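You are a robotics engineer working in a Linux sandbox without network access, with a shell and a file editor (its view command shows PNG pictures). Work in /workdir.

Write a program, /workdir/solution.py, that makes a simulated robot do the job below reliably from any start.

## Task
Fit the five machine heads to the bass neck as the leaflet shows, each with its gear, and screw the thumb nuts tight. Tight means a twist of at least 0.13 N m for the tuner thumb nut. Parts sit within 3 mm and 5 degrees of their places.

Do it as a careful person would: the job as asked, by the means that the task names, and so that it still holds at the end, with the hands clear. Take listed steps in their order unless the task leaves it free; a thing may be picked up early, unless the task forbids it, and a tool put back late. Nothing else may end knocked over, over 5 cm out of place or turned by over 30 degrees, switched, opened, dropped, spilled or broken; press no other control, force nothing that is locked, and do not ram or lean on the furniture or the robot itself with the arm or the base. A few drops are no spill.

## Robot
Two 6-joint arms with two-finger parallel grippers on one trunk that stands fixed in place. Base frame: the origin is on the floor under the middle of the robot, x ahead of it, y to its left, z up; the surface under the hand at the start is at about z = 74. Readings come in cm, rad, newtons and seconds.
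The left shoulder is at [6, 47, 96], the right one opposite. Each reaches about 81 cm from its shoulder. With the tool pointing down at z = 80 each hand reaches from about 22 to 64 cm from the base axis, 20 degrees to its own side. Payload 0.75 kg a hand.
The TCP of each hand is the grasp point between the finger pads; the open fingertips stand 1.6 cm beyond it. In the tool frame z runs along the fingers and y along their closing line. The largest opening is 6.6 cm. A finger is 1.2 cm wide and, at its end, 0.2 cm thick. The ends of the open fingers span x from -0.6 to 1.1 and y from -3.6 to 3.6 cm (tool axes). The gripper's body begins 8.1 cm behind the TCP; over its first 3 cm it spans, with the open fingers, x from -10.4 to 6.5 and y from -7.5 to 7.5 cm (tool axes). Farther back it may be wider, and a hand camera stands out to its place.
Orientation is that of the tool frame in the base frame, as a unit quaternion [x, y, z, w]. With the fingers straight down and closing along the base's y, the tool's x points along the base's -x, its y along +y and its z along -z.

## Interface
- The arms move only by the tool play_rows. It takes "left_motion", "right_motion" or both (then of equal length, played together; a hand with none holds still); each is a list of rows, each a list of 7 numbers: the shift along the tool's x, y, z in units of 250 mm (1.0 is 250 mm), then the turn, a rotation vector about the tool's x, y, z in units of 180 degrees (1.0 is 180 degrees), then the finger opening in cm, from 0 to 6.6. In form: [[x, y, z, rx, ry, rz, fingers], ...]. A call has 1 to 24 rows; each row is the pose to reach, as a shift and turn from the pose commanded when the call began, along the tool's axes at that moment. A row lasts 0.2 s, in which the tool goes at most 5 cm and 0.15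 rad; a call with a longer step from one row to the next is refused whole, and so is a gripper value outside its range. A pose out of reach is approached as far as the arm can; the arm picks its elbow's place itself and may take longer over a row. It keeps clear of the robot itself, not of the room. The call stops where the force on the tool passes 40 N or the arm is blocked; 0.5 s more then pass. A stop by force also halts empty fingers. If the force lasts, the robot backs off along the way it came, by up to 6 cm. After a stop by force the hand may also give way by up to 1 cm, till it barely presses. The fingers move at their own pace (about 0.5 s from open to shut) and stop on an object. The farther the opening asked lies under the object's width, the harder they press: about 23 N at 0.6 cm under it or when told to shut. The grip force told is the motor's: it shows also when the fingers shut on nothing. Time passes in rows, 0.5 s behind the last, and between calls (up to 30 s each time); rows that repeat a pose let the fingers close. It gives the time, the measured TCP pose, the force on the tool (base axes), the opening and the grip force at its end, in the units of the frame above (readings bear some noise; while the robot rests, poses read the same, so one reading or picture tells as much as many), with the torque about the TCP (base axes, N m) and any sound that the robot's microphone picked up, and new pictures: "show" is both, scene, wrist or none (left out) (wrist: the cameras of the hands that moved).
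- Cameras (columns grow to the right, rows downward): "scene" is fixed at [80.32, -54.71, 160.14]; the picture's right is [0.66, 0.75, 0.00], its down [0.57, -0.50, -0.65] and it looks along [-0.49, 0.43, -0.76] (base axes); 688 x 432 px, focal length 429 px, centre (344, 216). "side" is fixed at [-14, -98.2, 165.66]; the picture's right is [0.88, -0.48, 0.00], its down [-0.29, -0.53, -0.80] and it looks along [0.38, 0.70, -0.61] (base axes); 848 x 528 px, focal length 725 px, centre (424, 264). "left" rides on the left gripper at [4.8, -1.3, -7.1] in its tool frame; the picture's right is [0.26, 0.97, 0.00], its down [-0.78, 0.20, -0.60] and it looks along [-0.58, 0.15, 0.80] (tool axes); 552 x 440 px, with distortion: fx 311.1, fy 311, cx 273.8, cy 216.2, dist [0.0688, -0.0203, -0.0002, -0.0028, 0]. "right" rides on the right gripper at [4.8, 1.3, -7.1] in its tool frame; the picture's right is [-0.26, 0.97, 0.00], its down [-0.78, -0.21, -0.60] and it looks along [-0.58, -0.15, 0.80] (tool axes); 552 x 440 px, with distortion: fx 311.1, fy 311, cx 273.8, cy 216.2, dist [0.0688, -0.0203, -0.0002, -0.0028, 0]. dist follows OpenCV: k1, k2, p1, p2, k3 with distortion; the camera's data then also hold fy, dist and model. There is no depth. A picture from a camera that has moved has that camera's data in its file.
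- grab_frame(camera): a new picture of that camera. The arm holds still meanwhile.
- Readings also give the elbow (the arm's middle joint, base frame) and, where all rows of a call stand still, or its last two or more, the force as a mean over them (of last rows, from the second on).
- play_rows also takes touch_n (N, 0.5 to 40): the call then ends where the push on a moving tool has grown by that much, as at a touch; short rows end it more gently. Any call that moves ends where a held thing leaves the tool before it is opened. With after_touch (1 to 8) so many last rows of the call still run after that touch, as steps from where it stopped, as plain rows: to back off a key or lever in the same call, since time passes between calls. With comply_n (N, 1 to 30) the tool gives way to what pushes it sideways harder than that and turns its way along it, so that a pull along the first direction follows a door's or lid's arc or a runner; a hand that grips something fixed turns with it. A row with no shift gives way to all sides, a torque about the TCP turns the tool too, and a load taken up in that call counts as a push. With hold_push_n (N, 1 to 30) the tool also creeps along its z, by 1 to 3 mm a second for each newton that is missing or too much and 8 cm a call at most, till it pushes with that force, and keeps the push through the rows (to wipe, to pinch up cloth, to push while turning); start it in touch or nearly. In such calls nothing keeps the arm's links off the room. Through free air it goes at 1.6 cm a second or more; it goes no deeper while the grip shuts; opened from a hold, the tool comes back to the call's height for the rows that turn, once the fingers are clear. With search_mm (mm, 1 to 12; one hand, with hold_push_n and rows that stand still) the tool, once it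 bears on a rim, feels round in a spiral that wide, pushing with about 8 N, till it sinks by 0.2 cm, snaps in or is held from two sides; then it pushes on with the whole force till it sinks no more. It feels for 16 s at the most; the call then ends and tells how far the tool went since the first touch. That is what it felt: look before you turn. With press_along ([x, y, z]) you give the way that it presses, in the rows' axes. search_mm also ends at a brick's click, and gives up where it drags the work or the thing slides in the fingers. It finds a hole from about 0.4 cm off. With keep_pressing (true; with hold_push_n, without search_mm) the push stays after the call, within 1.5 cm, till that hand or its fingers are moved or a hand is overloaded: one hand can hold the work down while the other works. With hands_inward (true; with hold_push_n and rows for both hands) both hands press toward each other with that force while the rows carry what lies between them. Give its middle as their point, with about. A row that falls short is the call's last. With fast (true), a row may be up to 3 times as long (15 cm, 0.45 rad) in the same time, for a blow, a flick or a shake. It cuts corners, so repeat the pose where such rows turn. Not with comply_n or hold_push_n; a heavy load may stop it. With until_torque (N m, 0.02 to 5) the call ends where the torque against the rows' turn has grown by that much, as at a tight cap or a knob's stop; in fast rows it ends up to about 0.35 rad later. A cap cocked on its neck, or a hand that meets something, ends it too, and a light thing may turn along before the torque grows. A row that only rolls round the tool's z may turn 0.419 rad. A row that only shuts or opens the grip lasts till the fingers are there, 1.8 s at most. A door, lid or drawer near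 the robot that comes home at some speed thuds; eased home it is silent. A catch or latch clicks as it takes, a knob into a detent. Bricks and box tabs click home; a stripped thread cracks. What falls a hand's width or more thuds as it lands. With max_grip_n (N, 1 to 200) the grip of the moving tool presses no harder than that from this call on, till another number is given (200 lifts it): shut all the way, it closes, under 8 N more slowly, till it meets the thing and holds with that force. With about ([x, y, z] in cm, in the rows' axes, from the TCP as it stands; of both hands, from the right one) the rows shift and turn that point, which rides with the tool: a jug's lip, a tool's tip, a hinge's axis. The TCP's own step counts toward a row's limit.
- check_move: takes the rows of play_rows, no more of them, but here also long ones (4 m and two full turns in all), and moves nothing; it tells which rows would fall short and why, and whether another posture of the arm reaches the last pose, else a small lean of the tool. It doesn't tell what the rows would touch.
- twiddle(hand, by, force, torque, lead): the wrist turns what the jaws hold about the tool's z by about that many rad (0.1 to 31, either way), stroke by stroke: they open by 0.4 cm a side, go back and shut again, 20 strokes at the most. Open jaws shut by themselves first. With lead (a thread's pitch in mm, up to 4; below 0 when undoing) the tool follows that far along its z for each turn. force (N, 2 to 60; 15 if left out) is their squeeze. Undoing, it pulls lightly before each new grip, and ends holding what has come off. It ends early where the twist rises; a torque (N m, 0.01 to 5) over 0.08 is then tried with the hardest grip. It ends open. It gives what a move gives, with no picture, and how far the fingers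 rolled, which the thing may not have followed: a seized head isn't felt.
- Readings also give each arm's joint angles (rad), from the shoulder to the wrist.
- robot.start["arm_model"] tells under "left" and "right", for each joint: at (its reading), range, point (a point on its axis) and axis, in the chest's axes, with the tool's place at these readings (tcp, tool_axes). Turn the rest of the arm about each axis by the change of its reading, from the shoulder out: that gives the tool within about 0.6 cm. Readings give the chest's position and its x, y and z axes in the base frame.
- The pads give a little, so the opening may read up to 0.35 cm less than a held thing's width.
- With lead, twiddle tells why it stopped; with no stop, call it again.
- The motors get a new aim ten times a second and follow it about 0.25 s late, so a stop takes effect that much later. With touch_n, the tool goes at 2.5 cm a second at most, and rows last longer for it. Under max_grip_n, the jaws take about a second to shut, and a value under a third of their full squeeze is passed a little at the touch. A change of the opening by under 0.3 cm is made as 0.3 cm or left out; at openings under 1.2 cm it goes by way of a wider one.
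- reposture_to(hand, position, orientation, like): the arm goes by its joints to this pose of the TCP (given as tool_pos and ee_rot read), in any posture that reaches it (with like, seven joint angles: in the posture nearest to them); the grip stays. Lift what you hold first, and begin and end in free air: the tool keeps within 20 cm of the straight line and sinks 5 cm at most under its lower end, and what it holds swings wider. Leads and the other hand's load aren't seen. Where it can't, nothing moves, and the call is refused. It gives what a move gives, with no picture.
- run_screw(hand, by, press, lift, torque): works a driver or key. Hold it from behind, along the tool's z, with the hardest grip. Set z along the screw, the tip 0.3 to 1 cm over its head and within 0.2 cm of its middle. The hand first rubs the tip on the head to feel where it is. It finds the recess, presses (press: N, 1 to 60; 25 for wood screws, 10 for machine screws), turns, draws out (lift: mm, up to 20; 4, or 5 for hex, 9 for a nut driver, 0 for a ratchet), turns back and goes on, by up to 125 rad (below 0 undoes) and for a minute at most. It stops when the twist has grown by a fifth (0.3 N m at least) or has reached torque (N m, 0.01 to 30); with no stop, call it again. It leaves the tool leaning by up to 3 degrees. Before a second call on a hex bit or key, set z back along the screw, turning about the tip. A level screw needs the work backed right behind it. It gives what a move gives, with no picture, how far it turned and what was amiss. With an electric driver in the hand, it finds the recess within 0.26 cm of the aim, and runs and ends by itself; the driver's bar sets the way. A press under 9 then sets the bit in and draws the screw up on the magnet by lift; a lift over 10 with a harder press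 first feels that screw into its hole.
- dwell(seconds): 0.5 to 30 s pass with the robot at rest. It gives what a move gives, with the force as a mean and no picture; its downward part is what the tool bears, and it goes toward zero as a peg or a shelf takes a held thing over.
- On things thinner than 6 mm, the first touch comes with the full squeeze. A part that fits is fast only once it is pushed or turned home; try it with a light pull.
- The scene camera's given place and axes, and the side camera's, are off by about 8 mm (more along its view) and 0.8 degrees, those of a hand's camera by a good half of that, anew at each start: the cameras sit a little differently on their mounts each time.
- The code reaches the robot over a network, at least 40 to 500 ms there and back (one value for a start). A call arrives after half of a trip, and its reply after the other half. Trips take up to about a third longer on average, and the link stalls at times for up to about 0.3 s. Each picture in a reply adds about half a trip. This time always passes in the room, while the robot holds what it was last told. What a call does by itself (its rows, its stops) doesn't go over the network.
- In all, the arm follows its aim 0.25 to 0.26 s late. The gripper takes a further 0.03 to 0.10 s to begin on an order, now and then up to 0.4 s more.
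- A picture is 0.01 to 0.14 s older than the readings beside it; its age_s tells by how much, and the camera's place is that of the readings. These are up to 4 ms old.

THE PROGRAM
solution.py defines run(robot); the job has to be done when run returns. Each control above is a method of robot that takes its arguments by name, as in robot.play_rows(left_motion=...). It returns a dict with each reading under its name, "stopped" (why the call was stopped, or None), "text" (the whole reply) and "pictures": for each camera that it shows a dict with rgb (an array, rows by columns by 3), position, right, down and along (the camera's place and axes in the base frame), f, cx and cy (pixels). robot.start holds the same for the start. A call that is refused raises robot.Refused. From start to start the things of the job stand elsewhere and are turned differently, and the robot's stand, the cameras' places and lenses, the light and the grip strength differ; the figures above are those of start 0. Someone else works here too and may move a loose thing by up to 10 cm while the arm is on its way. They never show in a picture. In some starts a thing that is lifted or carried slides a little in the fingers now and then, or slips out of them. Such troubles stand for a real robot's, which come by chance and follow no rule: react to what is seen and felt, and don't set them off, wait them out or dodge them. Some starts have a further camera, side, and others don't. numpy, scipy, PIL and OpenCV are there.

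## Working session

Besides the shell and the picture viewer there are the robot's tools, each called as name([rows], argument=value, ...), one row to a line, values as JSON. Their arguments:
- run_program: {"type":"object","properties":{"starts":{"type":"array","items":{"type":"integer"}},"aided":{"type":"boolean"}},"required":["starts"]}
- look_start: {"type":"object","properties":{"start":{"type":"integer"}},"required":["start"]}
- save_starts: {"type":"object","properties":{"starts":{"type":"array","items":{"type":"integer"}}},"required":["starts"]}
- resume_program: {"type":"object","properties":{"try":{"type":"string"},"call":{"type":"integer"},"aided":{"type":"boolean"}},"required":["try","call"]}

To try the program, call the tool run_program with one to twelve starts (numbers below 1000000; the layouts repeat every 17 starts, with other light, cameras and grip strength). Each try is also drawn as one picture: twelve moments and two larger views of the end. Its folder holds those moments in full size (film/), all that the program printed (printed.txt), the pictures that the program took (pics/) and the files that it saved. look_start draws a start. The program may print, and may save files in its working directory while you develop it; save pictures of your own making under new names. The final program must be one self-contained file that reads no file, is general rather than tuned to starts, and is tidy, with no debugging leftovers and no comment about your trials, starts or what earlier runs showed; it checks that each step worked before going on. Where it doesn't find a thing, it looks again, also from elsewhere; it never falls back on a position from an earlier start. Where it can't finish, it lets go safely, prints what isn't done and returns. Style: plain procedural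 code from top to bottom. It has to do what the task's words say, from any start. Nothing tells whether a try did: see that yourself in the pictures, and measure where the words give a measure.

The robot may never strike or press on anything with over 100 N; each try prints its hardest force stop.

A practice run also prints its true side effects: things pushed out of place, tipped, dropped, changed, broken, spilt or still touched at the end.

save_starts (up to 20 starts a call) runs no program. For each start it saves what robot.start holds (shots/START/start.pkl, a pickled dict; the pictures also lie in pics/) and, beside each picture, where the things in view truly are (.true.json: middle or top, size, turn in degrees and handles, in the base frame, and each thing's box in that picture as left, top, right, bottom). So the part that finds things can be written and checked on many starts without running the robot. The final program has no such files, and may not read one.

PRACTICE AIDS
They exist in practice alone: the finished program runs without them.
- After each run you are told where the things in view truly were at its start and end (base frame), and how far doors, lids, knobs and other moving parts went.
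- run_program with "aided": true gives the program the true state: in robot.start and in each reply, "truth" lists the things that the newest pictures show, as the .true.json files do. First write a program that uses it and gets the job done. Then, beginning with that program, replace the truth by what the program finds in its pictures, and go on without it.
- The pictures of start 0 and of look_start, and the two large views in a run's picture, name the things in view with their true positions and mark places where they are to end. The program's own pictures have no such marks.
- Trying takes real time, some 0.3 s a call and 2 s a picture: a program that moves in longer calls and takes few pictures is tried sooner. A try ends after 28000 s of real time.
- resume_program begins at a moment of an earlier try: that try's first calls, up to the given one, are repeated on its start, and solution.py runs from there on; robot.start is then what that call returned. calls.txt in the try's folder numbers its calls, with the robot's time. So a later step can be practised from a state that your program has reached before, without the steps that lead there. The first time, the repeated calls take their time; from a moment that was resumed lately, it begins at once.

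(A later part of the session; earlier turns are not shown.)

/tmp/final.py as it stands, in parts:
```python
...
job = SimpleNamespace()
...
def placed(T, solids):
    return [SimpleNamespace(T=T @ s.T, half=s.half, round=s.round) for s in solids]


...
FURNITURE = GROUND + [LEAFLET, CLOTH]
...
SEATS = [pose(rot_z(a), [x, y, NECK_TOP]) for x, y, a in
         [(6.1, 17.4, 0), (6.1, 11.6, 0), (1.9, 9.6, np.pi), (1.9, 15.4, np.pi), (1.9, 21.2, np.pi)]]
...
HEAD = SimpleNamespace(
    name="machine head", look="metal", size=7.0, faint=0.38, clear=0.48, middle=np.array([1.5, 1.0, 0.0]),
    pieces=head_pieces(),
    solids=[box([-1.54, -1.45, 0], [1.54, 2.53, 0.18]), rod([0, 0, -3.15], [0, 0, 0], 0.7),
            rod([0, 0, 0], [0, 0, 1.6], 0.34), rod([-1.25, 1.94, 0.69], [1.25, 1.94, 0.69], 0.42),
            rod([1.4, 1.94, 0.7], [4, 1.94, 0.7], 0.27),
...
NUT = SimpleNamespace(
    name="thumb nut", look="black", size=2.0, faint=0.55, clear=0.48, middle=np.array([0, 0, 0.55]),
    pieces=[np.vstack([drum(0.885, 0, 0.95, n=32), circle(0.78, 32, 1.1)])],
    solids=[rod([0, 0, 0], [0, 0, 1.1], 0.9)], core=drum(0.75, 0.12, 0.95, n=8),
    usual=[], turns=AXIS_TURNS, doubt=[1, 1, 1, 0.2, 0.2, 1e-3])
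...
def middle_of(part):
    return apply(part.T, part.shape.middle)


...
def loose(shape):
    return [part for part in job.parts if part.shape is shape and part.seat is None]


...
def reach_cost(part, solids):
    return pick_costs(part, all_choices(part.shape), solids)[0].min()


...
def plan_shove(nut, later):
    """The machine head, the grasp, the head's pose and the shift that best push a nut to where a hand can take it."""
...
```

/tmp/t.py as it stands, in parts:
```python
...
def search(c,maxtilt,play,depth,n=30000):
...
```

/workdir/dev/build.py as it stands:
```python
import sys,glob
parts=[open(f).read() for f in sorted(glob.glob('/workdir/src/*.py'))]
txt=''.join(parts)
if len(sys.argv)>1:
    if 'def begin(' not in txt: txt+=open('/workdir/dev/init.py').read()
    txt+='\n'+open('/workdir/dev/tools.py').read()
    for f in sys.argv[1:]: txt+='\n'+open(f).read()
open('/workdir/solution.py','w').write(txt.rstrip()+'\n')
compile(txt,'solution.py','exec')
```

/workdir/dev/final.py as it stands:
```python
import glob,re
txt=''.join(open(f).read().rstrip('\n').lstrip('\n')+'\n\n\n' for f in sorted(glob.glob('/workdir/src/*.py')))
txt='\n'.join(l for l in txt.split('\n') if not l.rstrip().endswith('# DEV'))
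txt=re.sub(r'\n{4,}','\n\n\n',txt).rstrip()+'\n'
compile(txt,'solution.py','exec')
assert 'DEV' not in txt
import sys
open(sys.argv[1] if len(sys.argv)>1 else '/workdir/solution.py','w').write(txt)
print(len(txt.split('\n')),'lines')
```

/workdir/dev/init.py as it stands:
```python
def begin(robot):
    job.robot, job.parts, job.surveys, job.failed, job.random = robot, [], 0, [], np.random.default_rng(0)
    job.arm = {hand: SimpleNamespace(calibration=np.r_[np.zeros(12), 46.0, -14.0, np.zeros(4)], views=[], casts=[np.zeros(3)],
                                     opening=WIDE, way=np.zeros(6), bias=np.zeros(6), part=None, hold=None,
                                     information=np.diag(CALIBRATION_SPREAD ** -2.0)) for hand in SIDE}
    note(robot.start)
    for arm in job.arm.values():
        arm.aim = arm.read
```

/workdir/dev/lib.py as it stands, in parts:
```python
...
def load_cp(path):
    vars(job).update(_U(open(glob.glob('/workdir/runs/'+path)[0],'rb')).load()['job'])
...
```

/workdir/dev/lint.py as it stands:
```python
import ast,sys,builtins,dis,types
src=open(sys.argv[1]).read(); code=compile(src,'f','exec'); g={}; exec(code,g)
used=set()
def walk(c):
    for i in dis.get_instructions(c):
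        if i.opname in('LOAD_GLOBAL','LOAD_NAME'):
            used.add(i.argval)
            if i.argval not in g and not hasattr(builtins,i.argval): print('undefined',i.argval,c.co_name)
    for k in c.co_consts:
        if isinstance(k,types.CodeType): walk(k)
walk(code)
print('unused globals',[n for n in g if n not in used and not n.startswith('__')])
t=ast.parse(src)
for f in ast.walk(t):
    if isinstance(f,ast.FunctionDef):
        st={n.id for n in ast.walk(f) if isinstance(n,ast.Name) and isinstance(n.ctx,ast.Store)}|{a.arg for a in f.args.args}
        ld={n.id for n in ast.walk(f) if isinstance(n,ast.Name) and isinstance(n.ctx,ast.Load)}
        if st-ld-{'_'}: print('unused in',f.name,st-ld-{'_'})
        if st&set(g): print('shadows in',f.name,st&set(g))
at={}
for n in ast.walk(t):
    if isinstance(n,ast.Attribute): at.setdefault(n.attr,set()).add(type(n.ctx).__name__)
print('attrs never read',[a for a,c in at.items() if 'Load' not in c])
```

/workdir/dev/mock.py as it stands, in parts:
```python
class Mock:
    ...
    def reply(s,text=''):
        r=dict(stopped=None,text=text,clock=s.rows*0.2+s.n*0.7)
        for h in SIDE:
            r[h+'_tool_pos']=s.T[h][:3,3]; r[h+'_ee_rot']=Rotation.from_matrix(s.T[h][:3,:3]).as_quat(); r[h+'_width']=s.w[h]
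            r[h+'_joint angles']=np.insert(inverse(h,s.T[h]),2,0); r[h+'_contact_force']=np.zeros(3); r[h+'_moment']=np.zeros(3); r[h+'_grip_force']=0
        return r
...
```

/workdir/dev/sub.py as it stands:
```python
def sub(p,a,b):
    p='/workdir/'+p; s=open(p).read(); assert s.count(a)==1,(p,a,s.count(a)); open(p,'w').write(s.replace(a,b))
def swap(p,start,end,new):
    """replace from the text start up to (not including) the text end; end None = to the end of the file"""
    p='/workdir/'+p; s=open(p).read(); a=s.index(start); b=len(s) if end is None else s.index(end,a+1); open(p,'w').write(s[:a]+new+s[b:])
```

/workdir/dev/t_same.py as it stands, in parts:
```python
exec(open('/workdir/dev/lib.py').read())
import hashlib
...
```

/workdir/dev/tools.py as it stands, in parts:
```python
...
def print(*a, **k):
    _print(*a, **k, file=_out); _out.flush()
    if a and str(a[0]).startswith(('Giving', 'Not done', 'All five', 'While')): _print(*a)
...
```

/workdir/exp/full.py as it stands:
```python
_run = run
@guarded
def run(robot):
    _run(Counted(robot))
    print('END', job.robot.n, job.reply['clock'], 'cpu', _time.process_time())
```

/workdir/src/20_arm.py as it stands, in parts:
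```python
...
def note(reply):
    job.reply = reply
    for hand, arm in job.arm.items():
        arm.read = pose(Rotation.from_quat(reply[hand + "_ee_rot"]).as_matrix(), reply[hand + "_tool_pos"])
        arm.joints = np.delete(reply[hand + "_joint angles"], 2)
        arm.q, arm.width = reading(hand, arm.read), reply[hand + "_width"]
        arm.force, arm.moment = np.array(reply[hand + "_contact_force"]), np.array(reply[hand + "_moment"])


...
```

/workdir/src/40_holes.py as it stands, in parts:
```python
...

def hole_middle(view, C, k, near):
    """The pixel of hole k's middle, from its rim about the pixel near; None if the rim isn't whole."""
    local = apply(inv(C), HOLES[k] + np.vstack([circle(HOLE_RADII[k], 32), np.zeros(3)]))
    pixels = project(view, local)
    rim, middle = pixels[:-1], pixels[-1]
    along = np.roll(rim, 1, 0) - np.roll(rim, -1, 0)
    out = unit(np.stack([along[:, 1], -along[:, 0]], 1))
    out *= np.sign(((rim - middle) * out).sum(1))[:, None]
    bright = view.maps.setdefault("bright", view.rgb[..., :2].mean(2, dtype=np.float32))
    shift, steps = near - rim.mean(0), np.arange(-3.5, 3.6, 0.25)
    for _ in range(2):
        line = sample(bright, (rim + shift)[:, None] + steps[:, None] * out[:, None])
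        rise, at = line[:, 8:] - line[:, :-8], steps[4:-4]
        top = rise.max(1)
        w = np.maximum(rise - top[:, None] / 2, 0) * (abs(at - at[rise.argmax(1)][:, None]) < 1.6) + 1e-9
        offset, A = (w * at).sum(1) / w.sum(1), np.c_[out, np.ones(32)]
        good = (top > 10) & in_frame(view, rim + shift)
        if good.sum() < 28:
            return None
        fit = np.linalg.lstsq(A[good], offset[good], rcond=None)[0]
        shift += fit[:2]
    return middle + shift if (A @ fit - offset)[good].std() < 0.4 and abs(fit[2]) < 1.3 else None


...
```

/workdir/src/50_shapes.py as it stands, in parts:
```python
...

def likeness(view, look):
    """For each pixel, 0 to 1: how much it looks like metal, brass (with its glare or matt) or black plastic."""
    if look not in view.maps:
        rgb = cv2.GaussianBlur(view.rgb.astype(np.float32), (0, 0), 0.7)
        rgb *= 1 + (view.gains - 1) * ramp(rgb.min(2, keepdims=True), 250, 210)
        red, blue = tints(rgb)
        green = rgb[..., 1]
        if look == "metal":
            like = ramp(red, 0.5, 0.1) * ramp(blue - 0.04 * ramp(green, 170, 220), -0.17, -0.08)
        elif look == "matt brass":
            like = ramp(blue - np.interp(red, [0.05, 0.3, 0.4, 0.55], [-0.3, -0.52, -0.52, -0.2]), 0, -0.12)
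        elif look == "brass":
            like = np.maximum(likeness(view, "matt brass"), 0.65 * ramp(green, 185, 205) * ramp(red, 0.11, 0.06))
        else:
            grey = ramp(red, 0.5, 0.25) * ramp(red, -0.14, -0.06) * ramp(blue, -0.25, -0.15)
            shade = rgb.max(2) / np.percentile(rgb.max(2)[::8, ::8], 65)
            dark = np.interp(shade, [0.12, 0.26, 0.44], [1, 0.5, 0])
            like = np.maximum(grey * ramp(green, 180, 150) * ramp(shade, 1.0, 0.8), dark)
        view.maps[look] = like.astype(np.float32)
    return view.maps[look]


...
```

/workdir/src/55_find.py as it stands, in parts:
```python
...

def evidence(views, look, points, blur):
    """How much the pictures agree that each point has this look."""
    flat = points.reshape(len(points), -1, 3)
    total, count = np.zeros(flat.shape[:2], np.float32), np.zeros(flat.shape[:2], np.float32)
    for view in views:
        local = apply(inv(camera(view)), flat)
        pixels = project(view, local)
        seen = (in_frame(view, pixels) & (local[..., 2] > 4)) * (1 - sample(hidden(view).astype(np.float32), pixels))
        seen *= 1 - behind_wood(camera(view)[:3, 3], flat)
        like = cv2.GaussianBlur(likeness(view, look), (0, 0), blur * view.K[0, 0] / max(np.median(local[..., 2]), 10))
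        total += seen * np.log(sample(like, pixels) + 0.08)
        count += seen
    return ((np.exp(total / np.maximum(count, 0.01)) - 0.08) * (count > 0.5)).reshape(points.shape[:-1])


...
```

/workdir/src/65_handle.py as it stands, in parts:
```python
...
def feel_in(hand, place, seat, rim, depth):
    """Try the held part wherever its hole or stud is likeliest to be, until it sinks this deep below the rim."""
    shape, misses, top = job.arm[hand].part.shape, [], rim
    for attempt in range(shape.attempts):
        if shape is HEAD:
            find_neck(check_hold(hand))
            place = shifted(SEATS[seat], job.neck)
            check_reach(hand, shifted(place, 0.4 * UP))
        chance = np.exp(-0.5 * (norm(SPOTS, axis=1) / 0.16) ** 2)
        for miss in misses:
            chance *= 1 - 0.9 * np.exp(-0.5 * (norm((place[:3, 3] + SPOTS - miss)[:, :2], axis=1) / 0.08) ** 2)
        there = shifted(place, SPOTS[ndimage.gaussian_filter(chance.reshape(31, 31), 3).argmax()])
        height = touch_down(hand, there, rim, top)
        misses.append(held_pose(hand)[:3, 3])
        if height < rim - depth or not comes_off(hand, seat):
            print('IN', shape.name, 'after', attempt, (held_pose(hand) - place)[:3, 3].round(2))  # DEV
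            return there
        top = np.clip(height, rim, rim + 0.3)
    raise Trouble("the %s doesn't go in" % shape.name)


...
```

```bash
cd /workdir && python3 - <<'E'
import sys,re; sys.path.insert(0,'/workdir/dev')
from sub import *
sub('src/65_handle.py','for attempt in range(shape.attempts):','for _ in range(shape.attempts):')
sub('src/65_handle.py',"'after', attempt,","'after', len(misses) - 1,")
sub('src/20_arm.py','''        arm.force, arm.moment = np.array(reply[hand + "_contact_force"]), np.array(reply[hand + "_moment"])
''','''        arm.moment = np.array(reply[hand + "_moment"])
        arm.force = np.array(reply[hand + "_contact_force"])  # DEV
''')
def within(path,name,old,new):
    p='/workdir/'+path; s=open(p).read(); a=s.index('def %s('%name); m=re.search(r'\n\n\n',s[a:]); b=a+m.start()
    body=re.sub(r'(?<![\w."])%s\b(?!\w)'%old,new,s[a:b]); open(p,'w').write(s[:a]+body+s[b:]); print(body,'\n')
within('src/20_arm.py','inverse','swing','bearing')
within('src/40_holes.py','hole_middle','fit','step')
within('src/50_shapes.py','likeness','look','stuff')
within('src/50_shapes.py','edges','look','stuff')
within('src/55_find.py','evidence','look','stuff')
E
grep -h 'SHOVE\|CLEAR?' runs/0[45]*/out.txt | head -20
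```

```text
def inverse(hand, T):
    """Joint angles for one or many tool poses in the base frame; a stretched arm if too far."""
    s = SIDE[hand]
    w = T[..., :3, 3] - T[..., :3, 2] * HAND - shoulder(hand)
    d = norm(w, axis=-1)
    bearing, slope = np.arctan2(w[..., 1], w[..., 0]), np.arccos(w[..., 2] / d)
    a = np.arccos(np.clip((UPPER_ARM ** 2 + d * d - FOREARM ** 2) / (2 * UPPER_ARM * d), -1, 1))
    b = np.arccos(np.clip((FOREARM ** 2 + d * d - UPPER_ARM ** 2) / (2 * FOREARM * d), -1, 1))
    forearm = Rotation.from_euler("ZY", np.stack([bearing, slope + b], -1)).as_matrix()
    M = np.swapaxes(forearm, -1, -2) @ T[..., :3, :3]
    return np.stack([s * bearing, slope - a - ELBOW_OFFSET, a + b + ELBOW_OFFSET,
                     s * np.arctan2(M[..., 1, 2], M[..., 0, 2]), np.arccos(np.clip(M[..., 2, 2], -1, 1)),
                     s * np.arctan2(M[..., 2, 1], -M[..., 2, 0])], -1) 

def hole_middle(view, C, k, near):
    """The pixel of hole k's middle, from its rim about the pixel near; None if the rim isn't whole."""
    local = apply(inv(C), HOLES[k] + np.vstack([circle(HOLE_RADII[k], 32), np.zeros(3)]))
    pixels = project(view, local)
    rim, middle = pixels[:-1], pixels[-1]
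    along = np.roll(rim, 1, 0) - np.roll(rim, -1, 0)
    out = unit(np.stack([along[:, 1], -along[:, 0]], 1))
    out *= np.sign(((rim - middle) * out).sum(1))[:, None]
    bright = view.maps.setdefault("bright", view.rgb[..., :2].mean(2, dtype=np.float32))
    shift, steps = near - rim.mean(0), np.arange(-3.5, 3.6, 0.25)
    for _ in range(2):
        line = sample(bright, (rim + shift)[:, None] + steps[:, None] * out[:, None])
        rise, at = line[:, 8:] - line[:, :-8], steps[4:-4]
        top = rise.max(1)
        w = np.maximum(rise - top[:, None] / 2, 0) * (abs(at - at[rise.argmax(1)][:, None]) < 1.6) + 1e-9
        offset, A = (w * at).sum(1) / w.sum(1), np.c_[out, np.ones(32)]
        good = (top > 10) & in_frame(view, rim + shift)
        if good.sum() < 28:
            return None
        step = np.linalg.lstsq(A[good], offset[good], rcond=None)[0]
        shift += step[:2]
    return middle + shift if (A @ step - offset)[good].std() < 0.4 and abs(step[2]) < 1.3 else None 

def likeness(view, stuff):
    """For each pixel, 0 to 1: how much it looks like metal, brass (with its glare or matt) or black plastic."""
    if stuff not in view.maps:
        rgb = cv2.GaussianBlur(view.rgb.astype(np.float32), (0, 0), 0.7)
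        rgb *= 1 + (view.gains - 1) * ramp(rgb.min(2, keepdims=True), 250, 210)
        red, blue = tints(rgb)
        green = rgb[..., 1]
        if stuff == "metal":
            like = ramp(red, 0.5, 0.1) * ramp(blue - 0.04 * ramp(green, 170, 220), -0.17, -0.08)
        elif stuff == "matt brass":
            like = ramp(blue - np.interp(red, [0.05, 0.3, 0.4, 0.55], [-0.3, -0.52, -0.52, -0.2]), 0, -0.12)
        elif stuff == "brass":
            like = np.maximum(likeness(view, "matt brass"), 0.65 * ramp(green, 185, 205) * ramp(red, 0.11, 0.06))
        else:
            grey = ramp(red, 0.5, 0.25) * ramp(red, -0.14, -0.06) * ramp(blue, -0.25, -0.15)
            shade = rgb.max(2) / np.percentile(rgb.max(2)[::8, ::8], 65)
            dark = np.interp(shade, [0.12, 0.26, 0.44], [1, 0.5, 0])
            like = np.maximum(grey * ramp(green, 180, 150) * ramp(shade, 1.0, 0.8), dark)
        view.maps[stuff] = like.astype(np.float32)
    return view.maps[stuff] 

def edges(view, stuff, pixels, normals, reach):
    """How far along each normal the part's edge lies, and how clear it is."""
    if "edge " + stuff not in view.maps:
        view.maps["edge " + stuff] = (view.rgb * view.gains) @ EDGE_COLOURS[stuff]
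    steps = np.arange(-reach - 2, reach + 2.1, 0.5)
    lines = pixels[:, None] + steps[:, None] * normals[:, None]
    colour, like, at = sample(view.maps["edge " + stuff], lines), sample(likeness(view, stuff), lines), steps[4:-4]
    change = norm(colour[:, 5:-3] - colour[:, 3:-5], axis=2)
    merit = np.sqrt(change) * np.maximum(like[:, :-8] - like[:, 8:] + 0.15, 0.02) * np.exp(-0.5 * (at / reach) ** 2)
    change *= abs(at - at[merit.argmax(1)][:, None]) < 1.3
    w = np.maximum(change - change.max(1, keepdims=True) / 2, 0) + 1e-9
    return (w * at).sum(1) / w.sum(1), np.clip(merit.max(1) / 2, 0, 1) 

def evidence(views, stuff, points, blur):
    """How much the pictures agree that each point has this stuff."""
    flat = points.reshape(len(points), -1, 3)
    total, count = np.zeros(flat.shape[:2], np.float32), np.zeros(flat.shape[:2], np.float32)
    for view in views:
        local = apply(inv(camera(view)), flat)
        pixels = project(view, local)
        seen = (in_frame(view, pixels) & (local[..., 2] > 4)) * (1 - sample(hidden(view).astype(np.float32), pixels))
        seen *= 1 - behind_wood(camera(view)[:3, 3], flat)
        like = cv2.GaussianBlur(likeness(view, stuff), (0, 0), blur * view.K[0, 0] / max(np.median(local[..., 2]), 10))
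        total += seen * np.log(sample(like, pixels) + 0.08)
        count += seen
    return ((np.exp(total / np.maximum(count, 0.01)) - 0.08) * (count > 0.5)).reshape(points.shape[:-1]) 

CLEAR? [-6.7  8.1 75.9] 0.21192551454511527 0.3540673220641577
CLEAR? [14.2  4.9 75.8] inf inf
CLEAR? [-5.4  0.9 75.7] 0.23861309831266897 0.23861309831266897
CLEAR? [10.9  5.2 75.8] inf inf
CLEAR? [-5.   6.5 75.8] 0.2156382472596794 0.9061568853543478
CLEAR? [-10.1   4.9  75.8] 0.2111678593308847 0.2111678593308847
CLEAR? [-5.7  3.9 75.8] 0.21282889429972487 1.3927731218437183
CLEAR? [-0.7  0.4 75.9] 0.9761870383966109 0.9761870383966109
CLEAR? [-5.9  4.6 75.9] 0.0739821054804528 0.0739821054804528
CLEAR? [-11.1   6.7  75.8] 0.2007163956531912 0.2007163956531912
CLEAR? [-7.2  5.6 75.9] 0.012294297155603507 0.18875348864484626
CLEAR? [-1.9  6.6 75.8] 0.7789112358056987 2.3319872346939334
CLEAR? [-3.7  3.1 75.8] 0.20594289390719736 0.20594289390719736
CLEAR? [-9.6  4.3 75.8] 0.21758306976023248 0.21758306976023248
CLEAR? [-6.7 10.5 75.7] 0.21033244023472553 1.4436451915227395
CLEAR? [-5.   2.2 75.8] 0.21332730734829317 0.21332730734829317
CLEAR? [11.9  7.2 75.7] inf inf
CLEAR? [-7.   5.8 75.8] 5.962956169391908e-08 0.015215763606796863
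CLEAR? [-5.9  4.7 75.9] 5.967366858983247e-08 0.015214400510971317
CLEAR? [-7.2  2.4 75.9] 5.985349976200816e-08 5.985349976200816e-08
```

```bash
cd /workdir && python3 - <<'E'
import sys,re; sys.path.insert(0,'/workdir/dev')
from sub import *
sub('src/55_find.py','each point has this stuff.','each point is of this stuff.')
E
grep -H 'SHOVE' runs/0*/out.txt | head; 
cat > /tmp/t_sh.py <<'E'
exec(open('/workdir/dev/lib.py').read())
load_cp('050_start63/cp_over.pkl'); job.random=np.random.default_rng(1)
later = [solid for seat in SEATS for solid in placed(seat, HEAD.solids)]
for nut in loose(NUT):
    if np.isinf(reach_cost(nut,FURNITURE)):
        hd,st,sh=plan_shove(nut,later); print(middle_of(hd).round(1),st.hand,st.grasp.name,st.end[:3].round(3).tolist(),sh)
E
export OMP_NUM_THREADS=1; (SRC=old/src10 python3 /tmp/t_sh.py > /tmp/a.txt 2>&1 & python3 /tmp/t_sh.py > /tmp/b.txt 2>&1; wait; diff /tmp/a.txt /tmp/b.txt; cat /tmp/b.txt); python3 dev/t_same.py | tail -14 | md5sum;  SRC=old/src10 python3 dev/t_same.py | tail -14 | md5sum; python3 dev/final.py /tmp/final.py; python3 dev/lint.py /tmp/final.py; awk 'length>120 {print FNR": "$0}' /tmp/final.py
```

```text
runs/049_start29/out.txt:SHOVE 80 4.072501928347732 right stud [-10.5  26.1  77.2] [10.6  7.8 83. ] [ -0. -11.   0.]
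runs/049_start46/out.txt:SHOVE 81 3.8721217422733494 right stud [-10.6  26.1  76.9] [10.6  7.8 83. ] [ -0. -11.   0.]
runs/050_start63/out.txt:SHOVE 79 4.001596761080652 right stud [-10.6  26.1  77. ] [10.6  7.8 83. ] [ -0. -11.   0.]
5c5
<   File "/workdir/old/src10/80_job.py", line 131, in plan_shove
---
>   File "/workdir/src/80_job.py", line 137, in plan_shove
Traceback (most recent call last):
  File "/tmp/t_sh.py", line 6, in <module>
    hd,st,sh=plan_shove(nut,later); print(middle_of(hd).round(1),st.hand,st.grasp.name,st.end[:3].round(3).tolist(),sh)
             ~~~~~~~~~~^^^^^^^^^^^
  File "/workdir/src/80_job.py", line 137, in plan_shove
    print('SHOVE', job.robot.n, best[0], best[2].hand, best[2].grasp.name, middle_of(best[1]).round(1), best[2].end[:3, 3].round(1), best[3].round(1))  # DEV
                   ^^^^^^^^^
AttributeError: 'types.SimpleNamespace' object has no attribute 'robot'
9bc9a168536f9747551f6fe9c874d35d  -
9bc9a168536f9747551f6fe9c874d35d  -
2166 lines
unused globals ['run']
attrs never read []
```

```bash
cd /workdir && sed -i 's/^later =/job.robot=SimpleNamespace(n=0)\nlater =/' /tmp/t_sh.py && export OMP_NUM_THREADS=1; (SRC=old/src10 python3 /tmp/t_sh.py > /tmp/a.txt 2>&1 & python3 /tmp/t_sh.py > /tmp/b.txt 2>&1; wait; diff /tmp/a.txt /tmp/b.txt; cat /tmp/b.txt); cp -r src old/src11; python3 dev/build.py exp/full.py; df -h /workdir | tail -1
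```

```text
SHOVE 0 3.971006927762911 right stud [-10.6  26.1  77. ] [10.6  7.9 83. ] [ -0. -11.   0.]
[-10.6  26.1  77. ] right stud [[-0.342, 0.94, -0.0, 10.608], [0.0, -0.0, -1.0, 7.864], [-0.94, -0.342, 0.0, 83.018]] [ -0. -11.   0.]
/dev/vda        252G  9.0G   73G  11% /
```

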